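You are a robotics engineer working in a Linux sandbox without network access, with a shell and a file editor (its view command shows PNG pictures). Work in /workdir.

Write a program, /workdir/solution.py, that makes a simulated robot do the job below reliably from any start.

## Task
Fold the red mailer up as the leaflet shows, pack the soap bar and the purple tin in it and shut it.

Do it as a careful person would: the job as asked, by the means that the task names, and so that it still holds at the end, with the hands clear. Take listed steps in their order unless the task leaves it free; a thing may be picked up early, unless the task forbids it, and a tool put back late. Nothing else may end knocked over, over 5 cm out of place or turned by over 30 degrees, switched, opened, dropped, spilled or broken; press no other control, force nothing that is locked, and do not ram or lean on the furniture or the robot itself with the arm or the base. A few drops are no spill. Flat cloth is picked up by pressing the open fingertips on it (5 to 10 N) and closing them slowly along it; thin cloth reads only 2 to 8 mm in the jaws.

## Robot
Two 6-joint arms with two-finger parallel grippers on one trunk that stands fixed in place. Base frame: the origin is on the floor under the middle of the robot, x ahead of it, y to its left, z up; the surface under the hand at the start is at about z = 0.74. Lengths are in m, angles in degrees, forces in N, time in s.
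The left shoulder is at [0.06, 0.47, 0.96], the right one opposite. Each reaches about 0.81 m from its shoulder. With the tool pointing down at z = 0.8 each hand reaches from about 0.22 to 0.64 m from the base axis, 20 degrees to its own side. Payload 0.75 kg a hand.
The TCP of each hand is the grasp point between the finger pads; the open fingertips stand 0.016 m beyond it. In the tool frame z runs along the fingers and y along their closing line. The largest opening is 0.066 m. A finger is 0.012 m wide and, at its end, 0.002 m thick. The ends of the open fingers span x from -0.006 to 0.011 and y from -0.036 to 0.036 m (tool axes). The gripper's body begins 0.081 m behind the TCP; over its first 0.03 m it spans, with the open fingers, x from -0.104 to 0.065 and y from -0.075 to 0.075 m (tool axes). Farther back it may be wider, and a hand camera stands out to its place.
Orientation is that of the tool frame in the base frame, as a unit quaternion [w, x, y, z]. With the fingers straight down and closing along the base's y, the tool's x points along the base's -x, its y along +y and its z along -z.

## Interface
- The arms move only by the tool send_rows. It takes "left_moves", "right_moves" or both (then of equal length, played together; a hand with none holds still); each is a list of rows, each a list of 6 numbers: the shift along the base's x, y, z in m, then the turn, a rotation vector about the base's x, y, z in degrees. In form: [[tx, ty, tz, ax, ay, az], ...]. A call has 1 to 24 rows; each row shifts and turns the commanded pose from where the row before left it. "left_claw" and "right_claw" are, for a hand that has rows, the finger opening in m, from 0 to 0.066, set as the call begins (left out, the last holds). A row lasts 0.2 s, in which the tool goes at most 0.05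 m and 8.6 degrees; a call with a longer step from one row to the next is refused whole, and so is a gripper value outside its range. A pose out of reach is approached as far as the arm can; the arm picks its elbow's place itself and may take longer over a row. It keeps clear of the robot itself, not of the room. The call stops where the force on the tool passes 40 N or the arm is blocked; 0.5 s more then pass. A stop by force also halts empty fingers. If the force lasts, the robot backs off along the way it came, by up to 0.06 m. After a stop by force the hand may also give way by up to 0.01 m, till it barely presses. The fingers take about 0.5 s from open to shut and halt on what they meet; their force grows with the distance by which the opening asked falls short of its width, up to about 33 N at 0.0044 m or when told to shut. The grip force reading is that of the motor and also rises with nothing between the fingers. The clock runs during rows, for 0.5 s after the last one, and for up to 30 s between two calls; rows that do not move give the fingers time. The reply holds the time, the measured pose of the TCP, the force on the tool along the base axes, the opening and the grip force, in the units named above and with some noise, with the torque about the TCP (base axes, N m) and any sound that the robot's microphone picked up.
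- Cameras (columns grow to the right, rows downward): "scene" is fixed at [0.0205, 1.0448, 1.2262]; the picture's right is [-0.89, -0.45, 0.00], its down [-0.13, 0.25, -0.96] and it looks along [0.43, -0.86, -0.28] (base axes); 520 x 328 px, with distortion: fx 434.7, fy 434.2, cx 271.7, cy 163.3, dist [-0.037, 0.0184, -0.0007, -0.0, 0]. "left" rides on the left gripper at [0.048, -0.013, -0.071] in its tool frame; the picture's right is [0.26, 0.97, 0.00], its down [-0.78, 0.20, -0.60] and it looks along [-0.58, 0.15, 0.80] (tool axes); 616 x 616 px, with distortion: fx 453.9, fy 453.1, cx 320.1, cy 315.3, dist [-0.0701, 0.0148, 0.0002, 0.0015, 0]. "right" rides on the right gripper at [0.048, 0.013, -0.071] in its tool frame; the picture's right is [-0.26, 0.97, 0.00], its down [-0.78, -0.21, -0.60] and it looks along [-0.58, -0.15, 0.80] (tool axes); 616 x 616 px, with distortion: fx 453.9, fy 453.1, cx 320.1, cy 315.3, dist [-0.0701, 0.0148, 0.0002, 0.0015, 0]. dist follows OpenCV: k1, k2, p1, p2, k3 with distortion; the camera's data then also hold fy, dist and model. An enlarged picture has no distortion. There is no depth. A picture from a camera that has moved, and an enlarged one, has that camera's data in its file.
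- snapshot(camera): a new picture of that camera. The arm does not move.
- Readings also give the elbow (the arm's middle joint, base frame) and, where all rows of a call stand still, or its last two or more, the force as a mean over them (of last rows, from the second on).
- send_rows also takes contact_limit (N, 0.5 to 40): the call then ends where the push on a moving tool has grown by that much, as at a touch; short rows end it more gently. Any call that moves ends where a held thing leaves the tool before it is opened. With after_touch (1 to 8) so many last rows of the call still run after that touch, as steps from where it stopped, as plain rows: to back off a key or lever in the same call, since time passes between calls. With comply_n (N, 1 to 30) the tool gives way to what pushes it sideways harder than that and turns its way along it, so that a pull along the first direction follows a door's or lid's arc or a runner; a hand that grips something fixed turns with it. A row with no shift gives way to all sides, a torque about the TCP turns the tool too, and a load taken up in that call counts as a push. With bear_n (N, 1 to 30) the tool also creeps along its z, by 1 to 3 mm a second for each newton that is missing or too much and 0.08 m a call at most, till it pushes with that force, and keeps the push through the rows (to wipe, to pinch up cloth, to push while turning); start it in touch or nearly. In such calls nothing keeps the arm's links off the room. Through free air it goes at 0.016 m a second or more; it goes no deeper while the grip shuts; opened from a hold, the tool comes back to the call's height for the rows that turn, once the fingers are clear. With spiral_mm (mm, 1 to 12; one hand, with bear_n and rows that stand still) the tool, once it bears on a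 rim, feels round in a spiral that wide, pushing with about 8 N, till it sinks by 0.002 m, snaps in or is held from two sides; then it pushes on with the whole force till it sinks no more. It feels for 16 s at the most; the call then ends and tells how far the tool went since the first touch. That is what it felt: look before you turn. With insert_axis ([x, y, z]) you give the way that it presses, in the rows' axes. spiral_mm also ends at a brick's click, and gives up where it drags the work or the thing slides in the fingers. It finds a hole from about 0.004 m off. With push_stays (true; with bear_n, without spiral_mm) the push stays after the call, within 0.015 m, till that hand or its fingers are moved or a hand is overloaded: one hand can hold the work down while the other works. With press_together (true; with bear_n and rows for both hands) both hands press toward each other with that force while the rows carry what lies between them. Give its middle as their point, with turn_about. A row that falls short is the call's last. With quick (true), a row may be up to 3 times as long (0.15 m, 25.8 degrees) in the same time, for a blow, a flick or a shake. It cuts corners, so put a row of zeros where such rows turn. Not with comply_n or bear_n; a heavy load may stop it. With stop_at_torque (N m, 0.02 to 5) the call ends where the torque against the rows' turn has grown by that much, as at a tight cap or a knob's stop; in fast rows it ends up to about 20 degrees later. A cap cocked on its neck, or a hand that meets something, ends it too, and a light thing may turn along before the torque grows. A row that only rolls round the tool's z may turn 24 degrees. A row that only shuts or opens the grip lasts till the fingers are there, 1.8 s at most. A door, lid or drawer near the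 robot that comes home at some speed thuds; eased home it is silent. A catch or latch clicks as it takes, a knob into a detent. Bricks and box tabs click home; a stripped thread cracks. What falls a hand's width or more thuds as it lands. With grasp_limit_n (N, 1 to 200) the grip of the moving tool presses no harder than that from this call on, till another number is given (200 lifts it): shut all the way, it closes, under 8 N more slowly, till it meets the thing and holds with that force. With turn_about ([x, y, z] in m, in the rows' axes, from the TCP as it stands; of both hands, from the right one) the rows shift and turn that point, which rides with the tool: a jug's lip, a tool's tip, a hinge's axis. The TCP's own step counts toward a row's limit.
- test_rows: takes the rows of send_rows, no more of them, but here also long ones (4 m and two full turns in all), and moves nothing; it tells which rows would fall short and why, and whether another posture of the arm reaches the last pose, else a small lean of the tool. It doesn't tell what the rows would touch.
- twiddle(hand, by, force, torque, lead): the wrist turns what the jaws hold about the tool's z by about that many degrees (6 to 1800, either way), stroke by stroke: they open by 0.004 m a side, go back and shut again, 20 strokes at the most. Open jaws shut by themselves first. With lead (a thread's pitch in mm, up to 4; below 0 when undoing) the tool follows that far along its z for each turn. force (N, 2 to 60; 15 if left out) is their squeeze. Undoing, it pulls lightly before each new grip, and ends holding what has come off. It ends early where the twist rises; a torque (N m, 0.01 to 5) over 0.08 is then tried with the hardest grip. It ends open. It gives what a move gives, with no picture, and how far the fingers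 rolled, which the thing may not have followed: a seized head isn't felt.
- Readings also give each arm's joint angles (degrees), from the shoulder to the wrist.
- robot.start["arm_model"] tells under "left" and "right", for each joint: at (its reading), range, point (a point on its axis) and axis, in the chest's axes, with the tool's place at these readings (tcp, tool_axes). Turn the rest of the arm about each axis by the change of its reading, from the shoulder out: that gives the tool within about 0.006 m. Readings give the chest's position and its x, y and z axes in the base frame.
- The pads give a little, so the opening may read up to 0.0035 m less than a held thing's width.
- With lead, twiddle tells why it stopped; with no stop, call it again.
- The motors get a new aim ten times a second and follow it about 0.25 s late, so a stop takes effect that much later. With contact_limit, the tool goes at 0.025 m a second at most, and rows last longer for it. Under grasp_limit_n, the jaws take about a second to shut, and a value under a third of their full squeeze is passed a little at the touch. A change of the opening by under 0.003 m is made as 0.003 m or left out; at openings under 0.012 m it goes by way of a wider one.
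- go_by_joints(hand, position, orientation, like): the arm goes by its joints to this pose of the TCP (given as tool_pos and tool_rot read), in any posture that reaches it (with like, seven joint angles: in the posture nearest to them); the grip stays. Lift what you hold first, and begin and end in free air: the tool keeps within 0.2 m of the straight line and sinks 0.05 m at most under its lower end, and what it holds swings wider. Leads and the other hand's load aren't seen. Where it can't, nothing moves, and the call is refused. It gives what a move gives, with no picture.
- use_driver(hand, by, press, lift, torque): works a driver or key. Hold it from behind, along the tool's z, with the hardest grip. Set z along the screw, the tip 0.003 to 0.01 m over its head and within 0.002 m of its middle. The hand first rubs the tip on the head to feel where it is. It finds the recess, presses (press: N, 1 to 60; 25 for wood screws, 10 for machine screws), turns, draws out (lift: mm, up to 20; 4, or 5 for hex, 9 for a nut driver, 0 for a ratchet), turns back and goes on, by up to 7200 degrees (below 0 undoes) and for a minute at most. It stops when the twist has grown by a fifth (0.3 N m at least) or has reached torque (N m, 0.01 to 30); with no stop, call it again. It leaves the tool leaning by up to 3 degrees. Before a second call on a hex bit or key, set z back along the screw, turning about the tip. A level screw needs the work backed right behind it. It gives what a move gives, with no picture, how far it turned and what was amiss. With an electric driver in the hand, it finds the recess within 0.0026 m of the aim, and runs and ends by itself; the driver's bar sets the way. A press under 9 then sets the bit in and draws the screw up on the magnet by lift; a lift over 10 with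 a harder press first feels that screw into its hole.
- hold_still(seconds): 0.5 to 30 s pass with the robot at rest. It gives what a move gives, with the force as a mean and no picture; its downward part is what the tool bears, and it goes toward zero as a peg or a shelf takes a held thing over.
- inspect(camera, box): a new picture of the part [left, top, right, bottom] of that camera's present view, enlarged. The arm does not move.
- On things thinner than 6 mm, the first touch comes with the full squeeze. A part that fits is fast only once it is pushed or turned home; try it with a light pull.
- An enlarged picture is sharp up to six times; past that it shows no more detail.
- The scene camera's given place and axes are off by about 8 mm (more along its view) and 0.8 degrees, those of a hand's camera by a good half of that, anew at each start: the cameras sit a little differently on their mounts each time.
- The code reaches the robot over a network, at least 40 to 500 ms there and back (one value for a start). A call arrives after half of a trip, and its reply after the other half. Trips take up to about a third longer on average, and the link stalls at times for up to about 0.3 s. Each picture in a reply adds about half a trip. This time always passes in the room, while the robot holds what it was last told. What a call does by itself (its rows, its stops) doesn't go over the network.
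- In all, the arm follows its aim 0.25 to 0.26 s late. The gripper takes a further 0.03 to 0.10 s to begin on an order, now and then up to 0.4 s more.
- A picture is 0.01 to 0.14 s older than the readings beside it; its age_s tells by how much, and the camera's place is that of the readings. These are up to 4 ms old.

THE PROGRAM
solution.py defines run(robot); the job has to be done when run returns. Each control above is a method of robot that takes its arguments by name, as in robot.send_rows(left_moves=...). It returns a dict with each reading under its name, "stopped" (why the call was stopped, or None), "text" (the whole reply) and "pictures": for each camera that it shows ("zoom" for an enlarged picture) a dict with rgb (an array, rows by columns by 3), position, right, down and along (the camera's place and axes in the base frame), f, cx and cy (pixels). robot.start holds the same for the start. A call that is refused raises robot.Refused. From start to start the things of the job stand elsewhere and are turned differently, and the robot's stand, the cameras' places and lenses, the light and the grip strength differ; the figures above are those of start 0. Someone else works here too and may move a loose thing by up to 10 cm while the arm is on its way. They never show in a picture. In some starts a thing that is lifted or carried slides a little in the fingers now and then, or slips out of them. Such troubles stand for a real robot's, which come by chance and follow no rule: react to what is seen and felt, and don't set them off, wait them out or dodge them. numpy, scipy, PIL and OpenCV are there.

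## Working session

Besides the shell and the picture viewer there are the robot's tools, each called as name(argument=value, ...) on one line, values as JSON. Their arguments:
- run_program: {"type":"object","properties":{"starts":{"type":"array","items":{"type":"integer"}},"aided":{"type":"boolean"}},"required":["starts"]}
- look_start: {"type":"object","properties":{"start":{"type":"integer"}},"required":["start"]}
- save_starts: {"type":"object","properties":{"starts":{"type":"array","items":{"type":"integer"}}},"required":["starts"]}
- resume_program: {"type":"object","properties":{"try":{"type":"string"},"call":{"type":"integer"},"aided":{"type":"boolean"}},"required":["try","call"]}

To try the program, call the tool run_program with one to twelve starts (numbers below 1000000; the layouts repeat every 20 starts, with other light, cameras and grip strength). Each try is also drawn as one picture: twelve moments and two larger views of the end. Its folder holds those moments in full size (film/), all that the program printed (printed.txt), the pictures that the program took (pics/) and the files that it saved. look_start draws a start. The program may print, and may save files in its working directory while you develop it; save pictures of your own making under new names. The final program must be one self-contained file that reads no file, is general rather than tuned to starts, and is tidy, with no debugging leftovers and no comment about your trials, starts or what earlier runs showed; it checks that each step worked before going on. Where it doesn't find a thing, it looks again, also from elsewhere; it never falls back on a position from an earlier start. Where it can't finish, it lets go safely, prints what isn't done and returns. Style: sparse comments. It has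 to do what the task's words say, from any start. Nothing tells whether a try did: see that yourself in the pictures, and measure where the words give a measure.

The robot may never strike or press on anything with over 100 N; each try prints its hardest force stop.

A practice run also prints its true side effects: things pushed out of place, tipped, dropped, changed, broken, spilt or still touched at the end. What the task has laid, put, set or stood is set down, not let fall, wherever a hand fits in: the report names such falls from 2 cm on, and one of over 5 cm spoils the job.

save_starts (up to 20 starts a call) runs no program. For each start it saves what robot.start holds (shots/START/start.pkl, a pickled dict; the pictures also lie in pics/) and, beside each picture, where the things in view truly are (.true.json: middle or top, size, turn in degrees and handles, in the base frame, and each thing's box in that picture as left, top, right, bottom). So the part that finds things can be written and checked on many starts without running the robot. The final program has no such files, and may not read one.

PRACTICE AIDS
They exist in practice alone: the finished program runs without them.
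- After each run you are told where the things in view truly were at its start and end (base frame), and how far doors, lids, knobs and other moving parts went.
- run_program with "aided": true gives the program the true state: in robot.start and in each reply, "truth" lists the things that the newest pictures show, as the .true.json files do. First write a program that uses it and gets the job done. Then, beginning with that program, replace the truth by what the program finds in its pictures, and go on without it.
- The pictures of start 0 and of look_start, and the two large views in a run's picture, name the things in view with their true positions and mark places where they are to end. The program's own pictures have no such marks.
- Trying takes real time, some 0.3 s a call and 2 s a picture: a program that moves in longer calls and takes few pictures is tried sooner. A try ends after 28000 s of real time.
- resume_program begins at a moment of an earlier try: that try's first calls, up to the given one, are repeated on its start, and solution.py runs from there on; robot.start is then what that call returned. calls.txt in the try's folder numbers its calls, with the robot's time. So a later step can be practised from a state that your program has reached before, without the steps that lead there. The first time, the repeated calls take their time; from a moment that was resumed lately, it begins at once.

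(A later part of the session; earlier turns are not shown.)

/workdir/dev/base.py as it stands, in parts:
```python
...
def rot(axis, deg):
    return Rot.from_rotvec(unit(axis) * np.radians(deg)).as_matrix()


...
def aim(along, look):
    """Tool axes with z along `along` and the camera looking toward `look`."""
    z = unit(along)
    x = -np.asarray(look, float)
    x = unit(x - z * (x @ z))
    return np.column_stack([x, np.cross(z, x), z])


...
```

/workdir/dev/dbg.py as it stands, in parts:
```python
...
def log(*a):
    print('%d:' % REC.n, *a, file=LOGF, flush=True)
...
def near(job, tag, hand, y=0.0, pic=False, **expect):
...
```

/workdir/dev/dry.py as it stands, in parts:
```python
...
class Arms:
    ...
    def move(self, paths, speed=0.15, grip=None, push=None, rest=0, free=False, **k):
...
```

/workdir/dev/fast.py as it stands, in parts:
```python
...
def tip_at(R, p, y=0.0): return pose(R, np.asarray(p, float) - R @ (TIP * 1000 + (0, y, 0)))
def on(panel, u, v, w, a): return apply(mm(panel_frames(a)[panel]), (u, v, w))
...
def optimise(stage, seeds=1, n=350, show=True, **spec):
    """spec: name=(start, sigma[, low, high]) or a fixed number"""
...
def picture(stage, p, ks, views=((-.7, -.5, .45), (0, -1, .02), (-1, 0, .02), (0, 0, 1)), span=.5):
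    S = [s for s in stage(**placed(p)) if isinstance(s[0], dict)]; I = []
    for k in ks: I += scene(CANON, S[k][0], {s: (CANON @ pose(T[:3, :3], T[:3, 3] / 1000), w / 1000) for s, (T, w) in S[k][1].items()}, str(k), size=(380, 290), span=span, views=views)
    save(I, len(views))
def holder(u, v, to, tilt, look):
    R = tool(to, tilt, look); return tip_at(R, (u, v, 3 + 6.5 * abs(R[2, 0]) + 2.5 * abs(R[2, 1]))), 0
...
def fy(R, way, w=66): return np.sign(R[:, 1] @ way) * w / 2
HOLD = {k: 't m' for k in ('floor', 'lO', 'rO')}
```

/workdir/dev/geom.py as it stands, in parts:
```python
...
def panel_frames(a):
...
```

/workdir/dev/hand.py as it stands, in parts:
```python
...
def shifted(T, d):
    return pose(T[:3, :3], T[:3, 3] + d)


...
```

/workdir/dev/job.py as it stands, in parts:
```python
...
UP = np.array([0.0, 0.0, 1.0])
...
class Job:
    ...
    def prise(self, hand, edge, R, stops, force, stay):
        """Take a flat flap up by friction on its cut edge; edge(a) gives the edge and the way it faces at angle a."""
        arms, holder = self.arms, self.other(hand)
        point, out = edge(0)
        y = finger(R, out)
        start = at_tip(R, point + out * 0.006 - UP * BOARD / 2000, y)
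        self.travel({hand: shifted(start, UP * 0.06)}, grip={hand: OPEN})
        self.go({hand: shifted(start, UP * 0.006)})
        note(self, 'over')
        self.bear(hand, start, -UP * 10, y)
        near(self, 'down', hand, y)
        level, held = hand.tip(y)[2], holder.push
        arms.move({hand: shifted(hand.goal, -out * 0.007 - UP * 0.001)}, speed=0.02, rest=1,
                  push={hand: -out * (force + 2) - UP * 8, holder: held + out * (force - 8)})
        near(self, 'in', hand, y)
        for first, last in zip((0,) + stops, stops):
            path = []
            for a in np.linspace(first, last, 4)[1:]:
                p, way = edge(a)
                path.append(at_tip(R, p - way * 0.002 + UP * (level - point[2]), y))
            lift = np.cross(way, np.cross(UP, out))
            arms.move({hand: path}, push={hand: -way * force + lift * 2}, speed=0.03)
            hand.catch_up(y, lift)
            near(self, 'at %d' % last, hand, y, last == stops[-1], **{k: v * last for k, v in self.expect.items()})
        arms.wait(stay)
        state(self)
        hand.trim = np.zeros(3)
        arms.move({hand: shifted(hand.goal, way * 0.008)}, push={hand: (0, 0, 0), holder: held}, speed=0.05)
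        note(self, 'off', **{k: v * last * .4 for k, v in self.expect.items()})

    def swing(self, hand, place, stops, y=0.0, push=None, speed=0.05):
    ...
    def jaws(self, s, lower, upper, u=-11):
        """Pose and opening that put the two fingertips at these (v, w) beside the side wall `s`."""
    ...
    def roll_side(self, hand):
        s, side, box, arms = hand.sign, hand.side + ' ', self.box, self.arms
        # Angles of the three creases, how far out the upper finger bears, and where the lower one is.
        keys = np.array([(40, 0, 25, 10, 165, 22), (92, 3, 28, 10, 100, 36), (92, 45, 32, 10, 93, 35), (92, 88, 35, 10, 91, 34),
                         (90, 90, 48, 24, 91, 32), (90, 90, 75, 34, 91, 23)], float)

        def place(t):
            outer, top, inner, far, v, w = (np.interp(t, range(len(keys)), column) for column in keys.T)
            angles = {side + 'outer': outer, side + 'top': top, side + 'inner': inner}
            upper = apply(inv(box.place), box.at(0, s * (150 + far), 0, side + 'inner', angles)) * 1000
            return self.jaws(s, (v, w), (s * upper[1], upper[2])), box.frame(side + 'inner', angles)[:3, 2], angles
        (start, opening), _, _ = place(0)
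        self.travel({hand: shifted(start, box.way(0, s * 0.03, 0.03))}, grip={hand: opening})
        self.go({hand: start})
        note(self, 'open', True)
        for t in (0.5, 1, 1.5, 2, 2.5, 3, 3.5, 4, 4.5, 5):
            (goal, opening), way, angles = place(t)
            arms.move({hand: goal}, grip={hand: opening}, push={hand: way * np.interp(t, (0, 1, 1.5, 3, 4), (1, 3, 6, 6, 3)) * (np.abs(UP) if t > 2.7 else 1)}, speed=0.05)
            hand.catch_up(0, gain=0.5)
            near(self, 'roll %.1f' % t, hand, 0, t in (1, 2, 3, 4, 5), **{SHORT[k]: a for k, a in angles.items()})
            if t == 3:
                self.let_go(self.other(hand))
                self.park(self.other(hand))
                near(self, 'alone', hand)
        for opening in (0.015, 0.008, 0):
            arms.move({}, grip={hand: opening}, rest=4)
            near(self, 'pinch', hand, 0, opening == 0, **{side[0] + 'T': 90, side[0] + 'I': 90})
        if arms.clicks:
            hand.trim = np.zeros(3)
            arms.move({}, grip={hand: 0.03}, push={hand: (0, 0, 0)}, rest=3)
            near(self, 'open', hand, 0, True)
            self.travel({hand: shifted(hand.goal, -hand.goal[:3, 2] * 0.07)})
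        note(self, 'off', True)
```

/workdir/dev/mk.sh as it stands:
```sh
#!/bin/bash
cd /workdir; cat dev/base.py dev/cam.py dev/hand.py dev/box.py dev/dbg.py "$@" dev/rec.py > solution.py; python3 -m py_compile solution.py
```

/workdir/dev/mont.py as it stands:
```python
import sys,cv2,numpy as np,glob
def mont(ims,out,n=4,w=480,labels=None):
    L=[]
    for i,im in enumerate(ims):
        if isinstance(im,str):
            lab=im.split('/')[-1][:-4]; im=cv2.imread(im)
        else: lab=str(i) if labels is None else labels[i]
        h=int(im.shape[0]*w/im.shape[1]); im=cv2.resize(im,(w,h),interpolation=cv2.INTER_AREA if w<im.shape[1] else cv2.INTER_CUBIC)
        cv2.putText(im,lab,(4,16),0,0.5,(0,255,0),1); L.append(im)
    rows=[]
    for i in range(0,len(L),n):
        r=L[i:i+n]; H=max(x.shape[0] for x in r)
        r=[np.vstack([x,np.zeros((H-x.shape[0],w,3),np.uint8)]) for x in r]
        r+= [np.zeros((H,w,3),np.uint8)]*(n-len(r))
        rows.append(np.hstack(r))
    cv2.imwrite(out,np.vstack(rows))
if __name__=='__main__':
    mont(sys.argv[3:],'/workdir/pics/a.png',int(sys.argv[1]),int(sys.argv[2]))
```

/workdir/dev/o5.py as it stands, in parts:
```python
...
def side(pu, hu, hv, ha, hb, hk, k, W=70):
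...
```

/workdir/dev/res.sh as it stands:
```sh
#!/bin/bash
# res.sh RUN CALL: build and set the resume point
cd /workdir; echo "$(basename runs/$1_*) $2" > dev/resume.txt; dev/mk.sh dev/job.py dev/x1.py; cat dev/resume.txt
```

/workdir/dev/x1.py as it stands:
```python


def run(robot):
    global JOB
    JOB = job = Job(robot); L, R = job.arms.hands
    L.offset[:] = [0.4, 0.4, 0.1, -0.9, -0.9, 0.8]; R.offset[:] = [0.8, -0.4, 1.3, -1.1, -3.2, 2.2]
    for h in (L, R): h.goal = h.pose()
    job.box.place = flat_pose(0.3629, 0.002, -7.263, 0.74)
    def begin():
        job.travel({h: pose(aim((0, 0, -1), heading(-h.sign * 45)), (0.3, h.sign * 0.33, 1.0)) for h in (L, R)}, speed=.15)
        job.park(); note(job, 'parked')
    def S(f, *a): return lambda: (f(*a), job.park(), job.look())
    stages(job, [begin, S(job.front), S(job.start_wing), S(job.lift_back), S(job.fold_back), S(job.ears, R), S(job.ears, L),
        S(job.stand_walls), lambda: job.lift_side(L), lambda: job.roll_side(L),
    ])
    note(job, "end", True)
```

run_program(starts=[1], aided=true)

```text
start 1: the program ran to its end; ended at 498 s after 427 calls; force stops 0; side effects: gift box left side is still touched; gift box left inner is still touched; picture: runs/036_start1/film.png
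truly, at the start (base frame, m): red mailer middle [0.363, 0.002, 0.741], turned -97.0 degrees; soap bar middle [0.655, 0.265, 0.749], turned -63.0 degrees; red mailer inside top [0.367, 0.001, 0.743], turned -97.0 degrees; purple tin middle [0.62, -0.215, 0.749], turned 115.0 degrees; red mailer right outer wall middle [0.348, -0.113, 0.741], turned to -0.0 degrees (shut 90.0, open 0.0); red mailer right wall top middle [0.345, -0.144, 0.741], turned to 0.0 degrees (shut 90.0, open 0.0); red mailer right front ear middle [0.27, -0.096, 0.741], turned to -0.0 degrees (shut 90.0, open 0.0); red mailer right inner wall middle [0.341, -0.174, 0.741], turned to 0.0 degrees (shut 90.0, open 0.0); red mailer right back ear middle [0.429, -0.116, 0.741], turned to 0.0 degrees (shut 90.0, open 0.0); red mailer front wall middle [0.282, 0.012, 0.741], turned to 0.0 degrees (shut 90.0, open 0.0); red mailer back wall middle [0.444, -0.008, 0.741], turned to -0.0 degrees (shut 90.0, open 0.0); red mailer right lid wing middle [0.512, -0.115, 0.741], turned to 0.0 degrees (shut 90.0, open 0.0); red mailer lid middle [0.523, -0.018, 0.741], turned to -0.0 degrees (shut 90.0, open 0.0); red mailer left outer wall middle [0.378, 0.117, 0.741], turned to -0.0 degrees (shut 90.0, open 0.0); red mailer left front ear middle [0.297, 0.12, 0.741], turned to -0.0 degrees (shut 90.0, open 0.0); red mailer left back ear middle [0.456, 0.1, 0.741], turned to 0.0 degrees (shut 90.0, open 0.0)
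truly, at the end (base frame, m): red mailer middle [0.38, -0.007, 0.741], turned -94.0 degrees; soap bar middle [0.655, 0.265, 0.749], turned -63.0 degrees; purple tin middle [0.62, -0.215, 0.749], turned 115.0 degrees; red mailer left front ear middle [0.353, 0.08, 0.77], turned to 89.3 degrees (shut 90.0, open 0.0); red mailer left wall top middle [0.386, 0.079, 0.796], turned to 91.2 degrees (shut 90.0, open 0.0); red mailer left inner wall middle [0.385, 0.067, 0.771], turned to 71.6 degrees (shut 90.0, open 0.0); red mailer left outer wall middle [0.386, 0.082, 0.769], turned to 88.8 degrees (shut 90.0, open 0.0); red mailer left back ear middle [0.455, 0.074, 0.773], turned to 88.4 degrees (shut 90.0, open 0.0); red mailer front wall middle [0.324, -0.003, 0.769], turned to 84.4 degrees (shut 90.0, open 0.0); red mailer back wall middle [0.46, -0.013, 0.752], turned to 22.2 degrees (shut 90.0, open 0.0); red mailer right front ear middle [0.341, -0.091, 0.77], turned to 87.0 degrees (shut 90.0, open 0.0); red mailer left lid wing middle [0.541, 0.079, 0.782], turned to 0.1 degrees (shut 90.0, open 0.0); red mailer right back ear middle [0.444, -0.096, 0.773], turned to 91.6 degrees (shut 90.0, open 0.0); red mailer lid middle [0.534, -0.018, 0.781], turned to -0.7 degrees (shut 90.0, open 0.0); red mailer right outer wall middle [0.372, -0.123, 0.742], turned to 0.0 degrees (shut 90.0, open 0.0); red mailer right inner wall middle [0.368, -0.184, 0.742], turned to 0.5 degrees (shut 90.0, open 0.0)
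truly, parts that move: red mailer right outer wall turns from 90 (shut) to 0 (open) degrees: -0 at the start, -1.7 to 13 on the way, 0 at the end; red mailer right wall top turns from 90 (shut) to 0 (open) degrees: 0 at the start, 0 to 0.7 on the way, 0.7 at the end; red mailer right front ear turns from 90 (shut) to 0 (open) degrees: -0 at the start, -17.3 to 147.8 on the way, 87 at the end; red mailer right inner wall turns from 90 (shut) to 0 (open) degrees: 0 at the start, 0 to 0.6 on the way, 0.5 at the end; red mailer right back ear turns from 90 (shut) to 0 (open) degrees: 0 at the start, -0.2 to 154.9 on the way, 91.6 at the end; red mailer front wall turns from 90 (shut) to 0 (open) degrees: 0 at the start, 0 to 142.5 on the way, 84.4 at the end; red mailer back wall turns from 90 (shut) to 0 (open) degrees: -0 at the start, -0 to 67.4 on the way, 22.2 at the end; red mailer right lid wing turns from 90 (shut) to 0 (open) degrees: 0 at the start, 0 to 63.3 on the way, 32.3 at the end
```

```bash
cd /workdir; cat > dev/lg.sh <<'E'
#!/bin/bash
# lg.sh FROM TO: compact log of the last run between call numbers
cd /workdir; R=${3:-$(ls -d runs/* | tail -1)}; awk -F: -v a=${1:-0} -v b=${2:-99999} '$1>=a && $1<=b' $R/log.txt | grep -v ': go' | sed 's/ ?.*//; s/ goal / g/; s/^\([0-9]*\):       box ([^)]*)/\1: box/; s/ tilt 0//; s/ box (-\?0 -\?0) -\?0\.[0-4]//; s/  */ /g' | cut -c1-${W:-190}; grep -A22 Traceback $R/printed.txt | tail -2
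E
chmod +x dev/lg.sh; dev/lg.sh 50 175
```

```text
51: at 70 r (-72.5 -19.9 36.4) g(-72 -20 39) F (-4 -1 -4) w66 box (5 -1) 0.6 F=64 
53: at 95 r (-53.1 -22.2 42.4) g(-53 -22 44) F (-0 6 -3) w66 box (7 -2) 1.7 F=84 
55: at 120 r (-35.8 -22.3 39.5) g(-35 -22 39) F (-4 3 4) w66 box (7 -2) 1.7 F=108 
57: at 135 r (-24.0 -22.6 32.3) g(-26 -22 33) F (-2 2 5) w66 box (7 -2) 1.7 F=127 
59: at 142 r (-20.4 -23.3 28.6) g(-22 -22 29) F (-1 2 6) w66 box (7 -2) 1.7 F=133 
62: hard r (-18.5 -23.4 26.4) g(-20 -22 26) F (-6 -7 9) w66 box (7 -2) 1.7 F=138 lFe=-5 rFe=-5 
64: hard r (-17.3 -23.2 25.1) g(-20 -22 26) F (-3 2 11) w66 box (7 -2) 1.7 F=140 lFe=-11 rFe=-11 
66: box -5.5 moved (7 -2) 1.7 F=142 lFe=-17 rFe=-17
68: off | l (30 52 3) e(2 2 -0) F(-2 3 31) w0.0 | r (-15 -54 103) e(2 -0 2) F(2 4 -1) w66.1 
69: box -5.5 moved (7 -2) 1.7 F=85 lFe=-5 rFe=-5
74: box -6.0 moved (6 -1) 1.3 lFe=-5 rFe=-5
74: ==== checkpoint after stage 1
84: over | l (160 40 1) e(-0 0 -0) F(-8 8 21) w0.0 | r (162 -95 10) e(0 1 -0) F(6 3 -2) w66.1 
85: box -5.5 moved (1 -1) 0.5 
88: down r (160.0 -129.8 -1.8) g(162 -128 -2) F (-8 -5 17) w66 box (1 -1) 0.5 
90: in r (159.5 -119.7 -1.6) g(162 -121 -3) F (-7 -16 12) w66 box (1 -2) 0.4 
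92: at 7 r (162.8 -118.4 4.4) g(162 -120 3) F (-1 -9 -1) w66 box (3 -3) 1.2 rW=8 
94: at 20 r (163.8 -117.1 11.6) g(162 -117 13) F (1 -8 -2) w66 box (4 -3) 1.6 rW=17 
96: at 35 r (163.8 -114.7 18.1) g(162 -112 23) F (-0 -11 2) w66 box (4 -3) 1.6 rW=25 
98: at 52 r (163.5 -103.4 33.5) g(162 -103 32) F (-5 -12 5) w66 box (4 -3) 1.6 rW=49 
101: box -4.5 moved (4 -3) 1.6 rW=50
102: off | l (162 41 1) e(2 1 -0) F(-5 6 18) w0.0 | r (162 -76 44) e(0 -0 1) F(6 4 -2) w66.1 
103: box -4.5 moved (4 -3) 1.6 rW=25
109: box -4.0 moved (3 -3) 2.0 lFe=-5 rFe=-5
109: ==== checkpoint after stage 2
116: beside | l (-14 21 3) e(-1 3 0) F(-7 8 24) w0.0 | r (131 -100 29) e(0 0 -0) F(-3 -2 2) w66.1 
117: box -4.2 moved (0 -1) -0.2 F=85 lFe=-5 rFe=-5 rW=25
120: under r (136.4 -84.0 6.8) g(128 -78 6) F (-3 -9 4) w66 box (4 1) 3.0 F=85 lFe=-5 rFe=-5 rW=36 
123: at 25 r (123.9 -80.9 24.5) g(123 -78 30) F (6 3 -6) w66 box (4 1) 3.0 F=85 B=15 lid=2 lFe=-5 rFe=-5 rW=39 
125: at 50 r (102.4 -82.2 53.3) g(104 -78 56) F (3 -1 -3) w66 box (4 1) 3.0 F=85 B=44 lid=2 lFe=-5 rW=47 
127: at 75 r (78.4 -83.1 72.1) g(77 -78 72) F (7 -2 -3) w66 box (4 1) 3.0 F=85 B=67 lid=2 lFe=-5 rFe=-5 rW=63 
129: at 100 r (37.6 -76.9 77.6) g(45 -78 75) F (3 2 -2) w66 box (5 1) 3.0 F=85 B=24 lFe=-5 rFe=-5 rW=34 
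132: box -1.0 moved (5 1) 3.0 F=85 B=24 lFe=-5 rFe=-5 rW=34
134: off | l (-11 21 3) e(2 3 -0) F(-5 8 24) w0.0 | r (60 -157 105) e(2 3 0) F(-0 -0 -1) w66.1 
135: box -1.0 moved (5 1) 3.0 F=85 B=24 lFe=-5 rFe=-5 rW=34
140: box -1.0 moved (4 2) 3.0 lFe=-5 rFe=-5
140: ==== checkpoint after stage 3
149: beside | l (-19 127 3) e(-2 0 -0) F(-6 8 23) w0.0 | r (110 -68 47) e(1 0 -1) F(3 1 -2) w0.0 
150: box -0.4 moved (2 -1) 0.6 B=18 lFe=-5 rW=35
153: at 75 r (77.8 -62.3 71.2) g(78 -65 70) F (-0 0 -2) w0 box (2 -1) 0.6 F=85 B=20 lFe=-5 rW=34 
155: at 100 r (46.1 -59.3 63.0) g(48 -62 65) F (-4 -2 2) w0 box (2 -1) 0.7 B=20 lFe=-5 rFe=-5 rW=34 
157: at 120 r (33.1 -60.9 40.9) g(36 -62 44) F (1 1 1) w0 box (2 -1) 0.6 F=85 B=20 lFe=-5 rFe=-5 rW=34 
159: at 135 r (24.2 -61.4 37.5) g(25 -62 38) F (6 4 -2) w0 box (2 -1) 0.6 F=85 B=20 lFe=-5 rFe=-5 
161: at 142 r (20.8 -62.0 34.6) g(21 -62 34) F (5 4 -2) w0 box (2 -1) 0.6 F=85 B=20 lFe=-5 rFe=-5 
164: hard r (13.9 -64.6 22.8) g(18 -62 31) F (1 0 1) w0 box (2 -1) 0.6 F=85 B=20 lFe=-5 rFe=-5 
166: hard r (8.3 -66.5 13.8) g(18 -62 31) F (1 1 2) w0 box (2 -1) 0.6 F=85 B=20 lFe=-5 rFe=-5 
168: box -0.5 moved (2 -1) 0.5 F=85 B=20 lFe=-5 rFe=-5
169: back | l (-18 126 3) e(-1 -1 0) F(-6 8 24) w0.0 | r (80 -65 67) e(-1 0 -2) F(3 2 -1) w0.0 
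170: box -0.5 moved (2 -1) 0.5 F=85 B=20 lFe=-5 rW=34
172: off | l (-18 126 3) e(-1 -1 0) F(-5 9 24) w0.0 | r (115 -127 101) e(0 1 0) F(0 -0 -1) w0.0 
173: box -0.5 moved (2 -2) 0.5 F=85 lFe=-5 rW=34
```

```bash
cd /workdir; dev/lg.sh 335 | sed 's/ r[FB]e=[0-9]*//g; s/ rW=[0-9]*//'; ls runs/036_start1/pics | grep zoom | tail -12 | tr '\n' ' '; python3 dev/mont.py 4 400 $(ls runs/036_start1/pics/*zoom.png | tail -8)
```

```text
337: over | l (-11 176 11) e(-1 1 0) F(3 -2 -2) w65.8 | r (-11 -25 3) e(-2 -3 -0) F(-7 -9 26) w0.0 
338: box -3.8 moved (1 1) 0.2 F=85 B=22 lFe=96 lBe=32
341: down l (-13.4 211.4 -2.4) g(-10 208 -2) F (-6 4 19) w66 box (1 1) 0.2 F=85 B=22 lFe=96 lBe=32 
343: in l (-11.4 204.5 -2.0) g(-10 201 -3) F (-4 17 19) w66 box (1 1) 0.4 F=85 B=22 lFe=96 lBe=32 
345: at 7 l (-10.6 202.5 0.9) g(-10 200 4) F (-1 10 -2) w66 box (1 1) 0.4 F=85 B=22 lFe=96 lBe=32 lO=2 
347: at 20 l (-9.2 200.3 15.3) g(-10 197 15) F (-1 10 -1) w66 box (2 1) 0.0 F=85 B=22 lFe=96 lBe=32 lT=9 lI=9 
349: at 40 l (-9.1 191.2 33.2) g(-10 188 30) F (-1 9 3) w66 box (2 1) 0.0 F=85 B=22 lFe=96 lBe=32 lT=15 lI=26 
351: at 62 l (-9.2 174.6 42.2) g(-10 173 42) F (0 6 3) w66 box (2 1) 0.0 F=85 B=22 lFe=96 lBe=32 lT=13 lI=50 
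354: box -4.0 moved (2 1) 0.0 F=85 B=22 lFe=96 lBe=32 lI=52
355: off | l (-9 146 53) e(1 2 -0) F(3 -2 -2) w65.8 | r (-11 -24 3) e(-2 -2 -0) F(-6 -10 25) w0.0 
356: box -4.0 moved (2 1) 0.0 F=85 B=22 lFe=96 lBe=32 lO=9 lI=41
360: beside | l (-10 182 32) e(0 0 1) F(-3 1 1) w65.8 | r (-11 -24 3) e(-2 -2 -0) F(-7 -9 26) w0.0 
361: box -3.8 moved (2 1) 0.2 F=85 B=22 lFe=96 lBe=32 lI=26
364: wedge l (-10.4 160.5 7.9) g(-10 160 8) F (-3 2 1) w66 box (2 1) 0.2 F=85 B=22 lFe=96 lBe=32 lO=5 lI=28 
367: at 18 l (-8.6 132.5 10.1) g(-10 130 10) F (-1 4 -2) w66 box (2 1) 0.2 F=85 B=22 lFe=96 lBe=32 lO=22 lI=26 
369: at 50 l (-8.3 119.4 30.3) g(-10 119 31) F (1 1 -4) w66 box (2 1) 0.2 F=85 B=22 lFe=96 lBe=49 lO=48 lI=26 
371: at 80 l (-8.9 101.7 42.9) g(-10 100 43) F (-2 5 -0) w66 box (2 1) 0.2 F=85 B=22 lFe=96 lBe=76 lO=75 lI=26 
373: at 94 l (-9.0 90.7 45.2) g(-10 90 44) F (-2 5 -1) w66 box (2 1) 0.2 F=85 B=22 lFe=96 lBe=90 lO=90 lI=26 
376: box -3.8 moved (2 1) 0.2 F=85 B=22 lFe=99 lBe=91 lO=91 lI=26
377: back | l (-10 97 52) e(-0 -0 1) F(0 -1 1) w65.8 | r (-10 -24 3) e(-1 -2 -0) F(-6 -9 27) w0.0 
378: box -3.8 moved (2 1) 0.2 F=85 B=22 lFe=96 lBe=52 lO=50 lI=26
380: off | l (-10 168 118) e(-0 -0 1) F(3 -1 -2) w65.8 | r (-10 -24 3) e(-1 -2 -0) F(-5 -9 26) w0.0 
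381: box -3.8 moved (2 2) 0.2 F=85 B=22 lFe=96 lBe=52 lO=50 lI=26
382: ==== checkpoint after stage 8
384: open | l (-10 153 36) e(1 0 1) F(-2 1 2) w36.7 | r (-10 -24 3) e(-1 -2 -0) F(-4 -8 26) w0.0 
385: box -3.8 moved (2 2) 0.2 F=85 B=22 lFe=96 lBe=52 lO=50 lI=26
388: roll 0.5 l (-10.4 122.5 48.6) g(-11 123 49) F (-2 2 2) w43 box (2 2) 0.2 F=85 B=22 lFe=96 lBe=69 lO=68 lI=26 
390: roll 1.0 l (-10.4 90.5 53.4) g(-11 91 54) F (-0 2 -2) w40 box (2 2) 0.2 F=85 B=22 lFe=96 lBe=90 lO=91 lT=5 lI=31 
393: roll 1.5 l (-10.2 87.3 52.1) g(-11 86 52) F (-1 4 -1) w40 box (2 2) 0.2 F=85 B=22 lFe=111 lBe=92 lO=92 lT=11 lI=40 
395: roll 2.0 l (-10.1 84.0 50.9) g(-11 83 50) F (-1 4 3) w37 box (2 2) 0.2 F=84 B=22 lFe=123 lBe=92 lO=92 lT=17 lI=49 
398: roll 2.5 l (-10.0 81.2 48.2) g(-11 81 46) F (-1 2 3) w33 box (2 2) 0.2 F=84 B=22 lFe=120 lBe=92 lO=92 lI=51 
400: roll 3.0 l (-9.7 80.2 46.2) g(-11 81 43) F (-0 1 3) w28 box (2 2) 0.2 F=84 B=22 lFe=103 lBe=91 lO=91 lI=52 
406: alone l (-9.6 77.9 48.8) g(-11 81 43) F (0 1 2) w27 box (2 -1) 0.2 F=84 B=22 lFe=97 lBe=91 lO=91 lI=42 
408: roll 3.5 l (-10.6 76.3 42.2) g(-11 79 40) F (0 -0 2) w27 box (2 -1) 0.2 F=84 B=22 lFe=96 lBe=90 lO=91 lT=77 lI=44 
410: roll 4.0 l (-12.1 76.2 37.2) g(-11 78 36) F (-3 3 2) w27 box (2 -1) 0.2 F=84 B=22 lFe=89 lBe=87 lO=88 lT=90 lI=46 
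413: roll 4.5 l (-12.2 77.3 28.0) g(-11 79 30) F (-2 3 4) w24 box (2 0) -0.2 F=84 B=22 lFe=90 lBe=88 lO=89 lT=93 lI=60 
415: roll 5.0 l (-12.2 77.4 25.8) g(-11 81 24) F (-3 3 8) w19 box (3 -1) 0.4 F=84 B=22 lFe=89 lBe=88 lO=89 lT=92 lI=70 
418: pinch l (-11.8 77.4 25.7) g(-11 81 24) F (-3 -1 9) w18 box (3 -1) 0.2 F=84 B=22 lFe=89 lBe=88 lO=89 lT=92 lI=70 
420: pinch l (-11.1 77.6 25.6) g(-11 81 24) F (-3 -1 9) w18 box (3 -1) -0.0 F=84 B=22 lFe=89 lBe=88 lO=89 lT=92 lI=71 
422: pinch l (-11.0 77.6 25.6) g(-11 81 24) F (-4 1 12) w18 box (3 -1) -0.0 F=84 B=22 lFe=89 lBe=88 lO=89 lT=91 lI=71 
423: off | l (-11 78 26) e(0 -4 2) F(-4 1 12) w18.2 
424: box -4.0 moved (3 -1) -0.0 F=84 B=22 lFe=89 lBe=88 lO=89 lT=91 lI=72
425: ==== checkpoint after stage 9
425: end | l (-11 78 26) e(0 -4 2) F(-4 1 12) w18.2 
426: box -4.0 moved (3 -1) -0.0 F=84 B=22 lFe=89 lBe=88 lO=89 lT=91 lI=72
417_zoom.json 417_zoom.png 427_zoom.json 427_zoom.png 432_zoom.json 432_zoom.png 439_zoom.json 439_zoom.png 441_zoom.json 441_zoom.png 443_zoom.json 443_zoom.png 
```

View /workdir/pics/a.png

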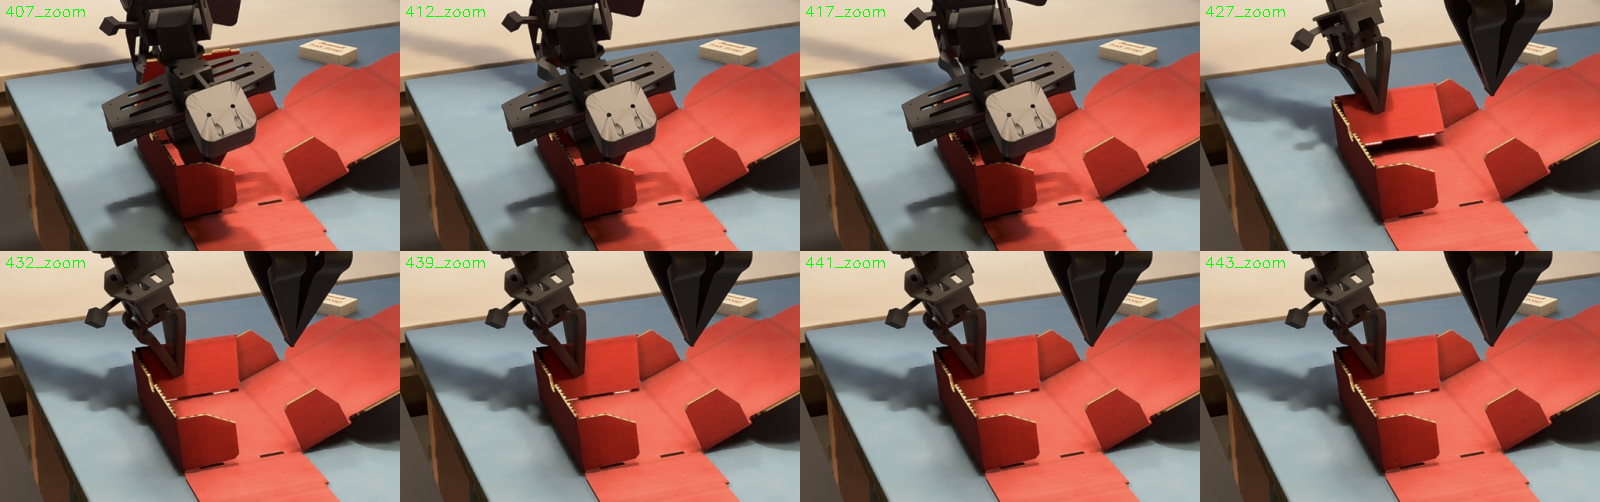

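```bash
cd /workdir
python3 - <<'E'
s=open('dev/job.py').read()
s=s.replace("(90, 90, 48, 24, 91, 32), (90, 90, 75, 34, 91, 23)], float)","(90, 90, 48, 24, 91, 32), (90, 88, 62, 36, 91, 22), (90, 88, 66, 47, 91, 12)], float)")
s=s.replace("for t in (0.5, 1, 1.5, 2, 2.5, 3, 3.5, 4, 4.5, 5):","for t in (0.5, 1, 1.5, 2, 2.5, 3, 3.5, 4, 4.5, 5, 6):")
s=s.replace("np.interp(t, (0, 1, 1.5, 3, 4), (1, 3, 6, 6, 3))","np.interp(t, (0, 1, 1.5, 3, 4, 5), (1, 3, 6, 6, 3, 0))")
s=s.replace("""        for opening in (0.015, 0.008, 0):
            arms.move({}, grip={hand: opening}, rest=4)
""","""        hand.trim = np.zeros(3)
        for opening in (0.022, 0.016, 0.011, 0):
            arms.move({hand: self.jaws(s, (90, 12), (90 - max(opening * 1000, 10), 12))[0]}, grip={hand: opening}, rest=3)
""")
open('dev/job.py','w').write(s)
E
python3 dev/dry.py dev/job.py dev/x1.py 9 | cut -c1-200 | tail -9; dev/res.sh 036 382
```

```text
roll 4.5         l box -1 f-1-lI@1.0 | q [54, 31, 104, -8, 25, 55]
roll 5.0         l box -1 f-1-lI@1.0 | q [56, 33, 102, -18, 27, 65]
roll 6.0         l box -1 f-1-lI@1.0 | q [57, 35, 101, -24, 29, 71]
pinch            l box -2 f+1-lO@0.5 | q [60, 37, 99, -33, 35, 78]
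pinch            l box 0 f+1-lO@1.0 | q [59, 36, 99, -33, 34, 78]
pinch            l box 0 f+1-lO@1.0 | q [59, 36, 100, -33, 34, 78]
pinch            l box -5 f-1-lI@1.0 | q [59, 36, 100, -33, 34, 78]
open             l box 2 f-1-F@1.0 | q
off              l box 5 f-1-F@0.2 | q [62, 26, 103, -29, 41, 75]
036_start1 382
```

resume_program(try="runs/036_start1", call=382, aided=true)

```text
start 1: the program ran to its end; ended at 502 s after 50 calls; force stops 0; side effects: gift box left side is still touched; gift box left inner is still touched; picture: runs/037_start1/film.png
truly, at the start (base frame, m): red mailer middle [0.363, 0.002, 0.741], turned -97.0 degrees; soap bar middle [0.655, 0.265, 0.749], turned -63.0 degrees; red mailer inside top [0.367, 0.001, 0.743], turned -97.0 degrees; purple tin middle [0.62, -0.215, 0.749], turned 115.0 degrees; red mailer right outer wall middle [0.348, -0.113, 0.741], turned to -0.0 degrees (shut 90.0, open 0.0); red mailer right wall top middle [0.345, -0.144, 0.741], turned to 0.0 degrees (shut 90.0, open 0.0); red mailer right front ear middle [0.27, -0.096, 0.741], turned to -0.0 degrees (shut 90.0, open 0.0); red mailer right inner wall middle [0.341, -0.174, 0.741], turned to 0.0 degrees (shut 90.0, open 0.0); red mailer right back ear middle [0.429, -0.116, 0.741], turned to 0.0 degrees (shut 90.0, open 0.0); red mailer front wall middle [0.282, 0.012, 0.741], turned to 0.0 degrees (shut 90.0, open 0.0); red mailer back wall middle [0.444, -0.008, 0.741], turned to -0.0 degrees (shut 90.0, open 0.0); red mailer right lid wing middle [0.512, -0.115, 0.741], turned to 0.0 degrees (shut 90.0, open 0.0); red mailer lid middle [0.523, -0.018, 0.741], turned to -0.0 degrees (shut 90.0, open 0.0); red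 mailer left outer wall middle [0.378, 0.117, 0.741], turned to -0.0 degrees (shut 90.0, open 0.0); red mailer left front ear middle [0.297, 0.12, 0.741], turned to -0.0 degrees (shut 90.0, open 0.0); red mailer left back ear middle [0.456, 0.1, 0.741], turned to 0.0 degrees (shut 90.0, open 0.0)
truly, at the end (base frame, m): red mailer middle [0.38, -0.004, 0.742], turned -94.0 degrees; soap bar middle [0.655, 0.265, 0.749], turned -63.0 degrees; purple tin middle [0.62, -0.215, 0.749], turned 115.0 degrees; red mailer left outer wall middle [0.387, 0.084, 0.769], turned to 89.9 degrees (shut 90.0, open 0.0); red mailer left inner wall middle [0.386, 0.078, 0.772], turned to 110.1 degrees (shut 90.0, open 0.0); red mailer left wall top middle [0.387, 0.081, 0.798], turned to 70.0 degrees (shut 90.0, open 0.0); red mailer left back ear middle [0.456, 0.076, 0.773], turned to 89.5 degrees (shut 90.0, open 0.0); red mailer front wall middle [0.324, 0.001, 0.769], turned to 84.8 degrees (shut 90.0, open 0.0); red mailer back wall middle [0.46, -0.01, 0.752], turned to 22.4 degrees (shut 90.0, open 0.0); red mailer right front ear middle [0.341, -0.087, 0.77], turned to 86.9 degrees (shut 90.0, open 0.0); red mailer left lid wing middle [0.542, 0.081, 0.782], turned to 0.1 degrees (shut 90.0, open 0.0); red mailer right back ear middle [0.443, -0.093, 0.773], turned to 91.5 degrees (shut 90.0, open 0.0); red mailer lid middle [0.533, -0.015, 0.782], turned to -0.7 degrees (shut 90.0, open 0.0); red mailer right outer wall middle [0.371, -0.119, 0.742], turned to 0.0 degrees (shut 90.0, open 0.0); red mailer right inner wall middle [0.367, -0.18, 0.742], turned to 0.5 degrees (shut 90.0, open 0.0); orange salt slab middle [0.33, -0.384, 0.753], turned -94.0 degrees
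truly, parts that move: red mailer right outer wall turns from 90 (shut) to 0 (open) degrees: -0 at the start, -1.7 to 13 on the way, 0 at the end; red mailer right wall top turns from 90 (shut) to 0 (open) degrees: 0 at the start, 0 to 0.7 on the way, 0.7 at the end; red mailer right front ear turns from 90 (shut) to 0 (open) degrees: -0 at the start, -17.3 to 147.8 on the way, 86.9 at the end; red mailer right inner wall turns from 90 (shut) to 0 (open) degrees: 0 at the start, 0 to 0.6 on the way, 0.5 at the end; red mailer right back ear turns from 90 (shut) to 0 (open) degrees: 0 at the start, -0.2 to 154.9 on the way, 91.5 at the end; red mailer front wall turns from 90 (shut) to 0 (open) degrees: 0 at the start, 0 to 142.5 on the way, 84.8 at the end; red mailer back wall turns from 90 (shut) to 0 (open) degrees: -0 at the start, -0 to 67.4 on the way, 22.4 at the end; red mailer right lid wing turns from 90 (shut) to 0 (open) degrees: 0 at the start, 0 to 63.3 on the way, 32.3 at the end
```

```bash
cd /workdir; dev/lg.sh 400 | sed 's/ r[FB]e=[0-9]*//g; s/ rW=[0-9]*//'
```

```text
400: roll 3.0 l (-10.1 79.5 46.5) g(-11 81 43) F (-0 1 2) w28 box (2 2) 0.2 F=84 B=22 lFe=110 lBe=91 lO=92 lI=50 
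406: alone l (-10.0 76.6 48.6) g(-11 81 43) F (-0 1 3) w28 box (2 -1) 0.4 F=84 B=22 lFe=96 lBe=90 lO=91 lI=42 
408: roll 3.5 l (-10.3 76.3 41.9) g(-11 79 40) F (1 -0 2) w28 box (2 -1) 0.3 F=84 B=22 lFe=96 lBe=90 lO=91 lT=78 lI=44 
410: roll 4.0 l (-11.6 75.4 38.6) g(-11 78 36) F (-1 2 2) w27 box (2 -2) 0.4 F=84 B=22 lFe=89 lBe=87 lO=87 lT=87 lI=46 
413: roll 4.5 l (-11.9 75.3 29.3) g(-11 77 30) F (-2 1 4) w28 box (2 -1) 0.4 F=84 B=22 lFe=90 lBe=88 lO=88 lT=93 lI=55 
415: roll 5.0 l (-11.9 75.6 23.0) g(-11 77 24) F (-1 2 3) w27 box (2 0) -0.1 F=85 B=22 lFe=89 lBe=88 lO=89 lT=94 lI=58 
418: roll 6.0 l (-11.8 76.6 12.4) g(-11 75 14) F (-3 3 4) w32 box (1 4) -0.4 F=85 B=22 lFe=89 lBe=88 lO=89 lT=94 lI=59 
420: pinch l (-11.7 77.1 13.1) g(-11 79 12) F (-2 3 2) w23 box (3 1) 0.2 F=85 B=22 lFe=89 lBe=88 lO=89 lT=91 lI=72 
423: pinch l (-11.0 81.3 12.2) g(-11 82 12) F (-1 -1 1) w16 box (3 -2) -0.1 F=85 B=22 lFe=90 lBe=89 lO=90 lT=70 lI=109 
425: pinch l (-10.1 85.5 10.3) g(-11 84 12) F (2 -4 -1) w11 box (2 3) -0.8 F=85 B=22 lFe=90 lBe=89 lO=90 lT=70 lI=108 
427: pinch l (-10.3 85.7 10.4) g(-11 85 12) F (2 -3 0) w8 box (3 2) -0.4 F=85 B=22 lFe=90 lBe=90 lO=90 lT=70 lI=110 
428: off | l (-10 86 10) e(1 1 -2) F(2 -4 0) w8.4 
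429: box -4.5 moved (3 2) -0.4 F=85 B=22 lBe=90 lO=90 lT=70 lI=110
430: ==== checkpoint after stage 9
430: end | l (-10 86 10) e(1 1 -2) F(2 -4 0) w8.4 
431: box -4.5 moved (3 2) -0.4 F=85 B=22 lBe=90 lO=90 lT=70 lI=110
```

```bash
cd /workdir; python3 - <<'E'
s=open('dev/job.py').read()
a=s.index("        for opening in (0.022, 0.016, 0.011, 0):"); b=s.index("        if arms.clicks:")
s=s[:a]+"""        for opening in (0.022, 0.016, 0.011, 0):
            arms.move({hand: self.jaws(s, (90, 14), (90 - max(opening * 1000, 10), 14))[0]}, grip={hand: opening}, rest=2)
            near(self, 'pinch', hand, 0, opening == 0, **{side[0] + 'T': 90, side[0] + 'I': 90})
        for limit, down in ((8, 14), (5, 14), (3, 14)):
            arms.move({hand: shifted(hand.goal, -UP * 0.003)}, grip={hand: 0}, push={hand: -UP * down}, rest=3, grasp_limit_n=limit)
            near(self, 'ease %d' % limit, hand, 0, True)
            if arms.clicks:
                break
"""+s[b:]
s=s.replace("arms.move({}, grip={hand: 0.03}, push={hand: (0, 0, 0)}, rest=3)","arms.move({}, grip={hand: 0.025}, push={hand: (0, 0, 0)}, rest=3, grasp_limit_n=200)")
open('dev/job.py','w').write(s)
E
dev/res.sh 036 382
```

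```text
036_start1 382
```

resume_program(try="runs/036_start1", call=382, aided=true)

```text
start 1: the program ran to its end; ended at 507 s after 57 calls; force stops 0; side effects: gift box front is still touched; picture: runs/038_start1/film.png
truly, at the start (base frame, m): red mailer middle [0.363, 0.002, 0.741], turned -97.0 degrees; soap bar middle [0.655, 0.265, 0.749], turned -63.0 degrees; red mailer inside top [0.367, 0.001, 0.743], turned -97.0 degrees; purple tin middle [0.62, -0.215, 0.749], turned 115.0 degrees; red mailer right outer wall middle [0.348, -0.113, 0.741], turned to -0.0 degrees (shut 90.0, open 0.0); red mailer right wall top middle [0.345, -0.144, 0.741], turned to 0.0 degrees (shut 90.0, open 0.0); red mailer right front ear middle [0.27, -0.096, 0.741], turned to -0.0 degrees (shut 90.0, open 0.0); red mailer right inner wall middle [0.341, -0.174, 0.741], turned to 0.0 degrees (shut 90.0, open 0.0); red mailer right back ear middle [0.429, -0.116, 0.741], turned to 0.0 degrees (shut 90.0, open 0.0); red mailer front wall middle [0.282, 0.012, 0.741], turned to 0.0 degrees (shut 90.0, open 0.0); red mailer back wall middle [0.444, -0.008, 0.741], turned to -0.0 degrees (shut 90.0, open 0.0); red mailer right lid wing middle [0.512, -0.115, 0.741], turned to 0.0 degrees (shut 90.0, open 0.0); red mailer lid middle [0.523, -0.018, 0.741], turned to -0.0 degrees (shut 90.0, open 0.0); red mailer left outer wall middle [0.378, 0.117, 0.741], turned to -0.0 degrees (shut 90.0, open 0.0); red mailer left front ear middle [0.297, 0.12, 0.741], turned to -0.0 degrees (shut 90.0, open 0.0); red mailer left back ear middle [0.456, 0.1, 0.741], turned to 0.0 degrees (shut 90.0, open 0.0)
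truly, at the end (base frame, m): red mailer middle [0.374, -0.004, 0.752], turned -93.0 degrees; soap bar middle [0.655, 0.265, 0.749], turned -63.0 degrees; red mailer inside top [0.378, -0.004, 0.753], turned -93.0 degrees; purple tin middle [0.62, -0.215, 0.749], turned 115.0 degrees; red mailer left front ear middle [0.352, 0.083, 0.785], turned to 89.4 degrees (shut 90.0, open 0.0); red mailer left wall top middle [0.389, 0.081, 0.806], turned to 80.4 degrees (shut 90.0, open 0.0); red mailer left inner wall middle [0.383, 0.077, 0.78], turned to 98.8 degrees (shut 90.0, open 0.0); red mailer left outer wall middle [0.383, 0.085, 0.779], turned to 89.5 degrees (shut 90.0, open 0.0); red mailer front wall middle [0.325, -0.001, 0.789], turned to 87.4 degrees (shut 90.0, open 0.0); red mailer left back ear middle [0.452, 0.078, 0.77], turned to 89.0 degrees (shut 90.0, open 0.0); red mailer back wall middle [0.454, -0.007, 0.747], turned to 22.3 degrees (shut 90.0, open 0.0); red mailer right front ear middle [0.344, -0.088, 0.785], turned to 86.9 degrees (shut 90.0, open 0.0); red mailer right inner wall middle [0.366, -0.181, 0.753], turned to 0.5 degrees (shut 90.0, open 0.0); red mailer left lid wing middle [0.538, 0.086, 0.762], turned to 0.1 degrees (shut 90.0, open 0.0); red mailer right wall top middle [0.367, -0.15, 0.753], turned to 0.7 degrees (shut 90.0, open 0.0); red mailer right back ear middle [0.444, -0.091, 0.77], turned to 91.5 degrees (shut 90.0, open 0.0)
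truly, parts that move: red mailer right outer wall turns from 90 (shut) to 0 (open) degrees: -0 at the start, -0 to 0.4 on the way, 0.4 at the end; red mailer right wall top turns from 90 (shut) to 0 (open) degrees: 0 at the start, 0 to 0.7 on the way, 0.7 at the end; red mailer right front ear turns from 90 (shut) to 0 (open) degrees: -0 at the start, -0 to 87 on the way, 86.9 at the end; red mailer right inner wall turns from 90 (shut) to 0 (open) degrees: 0 at the start, 0 to 0.6 on the way, 0.5 at the end; red mailer right back ear turns from 90 (shut) to 0 (open) degrees: 0 at the start, 0 to 91.6 on the way, 91.5 at the end; red mailer front wall turns from 90 (shut) to 0 (open) degrees: 0 at the start, 0 to 87.4 on the way, 87.4 at the end; red mailer back wall turns from 90 (shut) to 0 (open) degrees: -0 at the start, -0 to 22.3 on the way, 22.3 at the end; red mailer right lid wing turns from 90 (shut) to 0 (open) degrees: 0 at the start, 0 to 0 on the way, 0 at the end
```

```bash
cd /workdir; dev/lg.sh 413 | sed 's/ r[FB]e=[0-9]*//g; s/ rW=[0-9]*//'
```

```text
413: roll 4.5 l (-12.6 75.2 28.7) g(-11 77 30) F (-2 1 4) w27 box (2 -1) 0.4 F=84 B=22 lFe=89 lBe=88 lO=88 lT=93 lI=55 
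415: roll 5.0 l (-11.8 75.9 23.8) g(-11 77 24) F (-3 3 3) w27 box (2 1) 0.2 F=85 B=22 lFe=89 lBe=88 lO=88 lT=94 lI=58 
418: roll 6.0 l (-11.0 75.9 12.5) g(-11 75 14) F (-2 3 4) w32 box (2 3) -0.2 F=85 B=22 lFe=89 lBe=88 lO=89 lT=94 lI=60 
420: pinch l (-12.0 77.0 13.9) g(-11 79 14) F (-2 3 2) w24 box (2 1) 0.4 F=85 B=22 lFe=89 lBe=88 lO=89 lT=93 lI=69 
422: pinch l (-12.2 80.4 13.5) g(-11 82 14) F (2 -3 -1) w16 box (1 0) -0.2 F=85 B=22 lFe=89 lBe=89 lO=89 lT=75 lI=97 
425: pinch l (-11.6 83.8 13.6) g(-11 84 14) F (1 1 -1) w12 box (2 1) 0.1 tilt 2 F=85 B=22 lFe=89 lBe=89 lO=90 lT=78 lI=101 
427: pinch l (-11.5 84.3 13.7) g(-11 85 14) F (1 -2 0) w8 box (2 1) -0.4 tilt 2 F=85 B=22 lFe=89 lBe=89 lO=90 lT=79 lI=102 
430: ease 8 l (-12.7 85.0 9.1) g(-11 85 11) F (-1 2 18) w9 box (2 2) -0.4 F=85 B=22 lFe=89 lBe=89 lO=90 lT=80 lI=100 ['heard: click, click'] 
433: open l (-8.1 83.9 9.9) g(-11 85 11) F (-0 0 -2) w25 box (-4 2) 0.9 tilt 3 F=87 B=22 lFe=89 lBe=89 lO=90 lT=80 lI=99 
435: off | l (-39 85 72) e(-1 0 -3) F(2 -3 -2) w24.9 
436: box -2.6 moved (-4 2) 1.4 tilt 11 F=87 B=22 lFe=89 lBe=89 lO=90 lT=80 lI=99
437: ==== checkpoint after stage 9
437: end | l (-39 85 72) e(-1 0 -3) F(2 -3 -2) w24.9 
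438: box -2.6 moved (-4 2) 1.4 tilt 11 F=87 B=22 lFe=89 lBe=89 lO=90 lT=80 lI=99
```

```bash
cd /workdir
cat > dev/o10.py <<'E'
exec(open('/workdir/dev/fast.py').read())
def wing_tool(A, c, s, skew, flip):
    Fw = panel_frames(A)[c + 'W'][:3, :3]
    return Fw @ rot((0, 0, 1), skew) @ aim((0, -s, 0), (flip, 0, 0))
def carry(u, skew, w0, w1, w2, flip, hu, hv, to, tilt, k):
    for B, W in ((8, w0), (35, (w0 + w1) / 2), (65, w1), (100, w2), (58, 0)):
        A = dict(F=85, B=B, rW=W)
        R = wing_tool(A, 'r', -1, skew, flip)
        T = tip_at(R, on('rW', u, -98, 1.5, A)), (30 if B == 58 else 3)
        yield A, dict(left=holder(hu, hv, to, tilt, k), right=T), dict(left=HOLD, right={'rW': 't m f'})
    A = dict(F=85, rW=26); R = wing_tool(dict(rW=w0), 'r', -1, skew, flip)
    yield A, dict(left=holder(hu, hv, to, tilt, k), right=(tip_at(R, (u, -100, 6), fy(R, np.array([0, 0, -1.]))), 66)), dict(left=HOLD, right={'rW': 't m f'})
P = dict(x=372, y=-3, yaw=-4)
for flip in (1, -1):
  p = optimise(carry, 1, 250, u=(165, 5, 158, 180), skew=(0, 10, -35, 35), w0=(35, 4, 30, 42), w1=(10, 8, -10, 35), w2=-20, flip=flip, hu=(-13, 5), hv=(18, 10), to=(-51, 10), tilt=(20, 5), k=(177, 15), **P)
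  if flip > 0: picture(carry, p, (5, 0, 3))
E
time python3 dev/o10.py
```

```text
carry -5.9 w2=-20 flip=1 x=372 y=-3 yaw=-4 u=161 skew=10 w0=41 w1=-6 hu=-14 hv=5 to=-53 tilt=19 k=177 | -3 l cam-lid@3; -1 l f--F@0; 7 r q2@5; 7 r q6@3; 9 r table@5
carry -6.0 w2=-20 flip=-1 x=372 y=-3 yaw=-4 u=169 skew=11 w0=33 w1=6 hu=-17 hv=7 to=-47 tilt=14 k=178 | -3 l cam-lid@3; -0 l f--F@0; 1 r table@4; 2 r q6@5; 5 r q2@5
real	0m12.326s
user	0m11.350s
sys	0m0.790s
```

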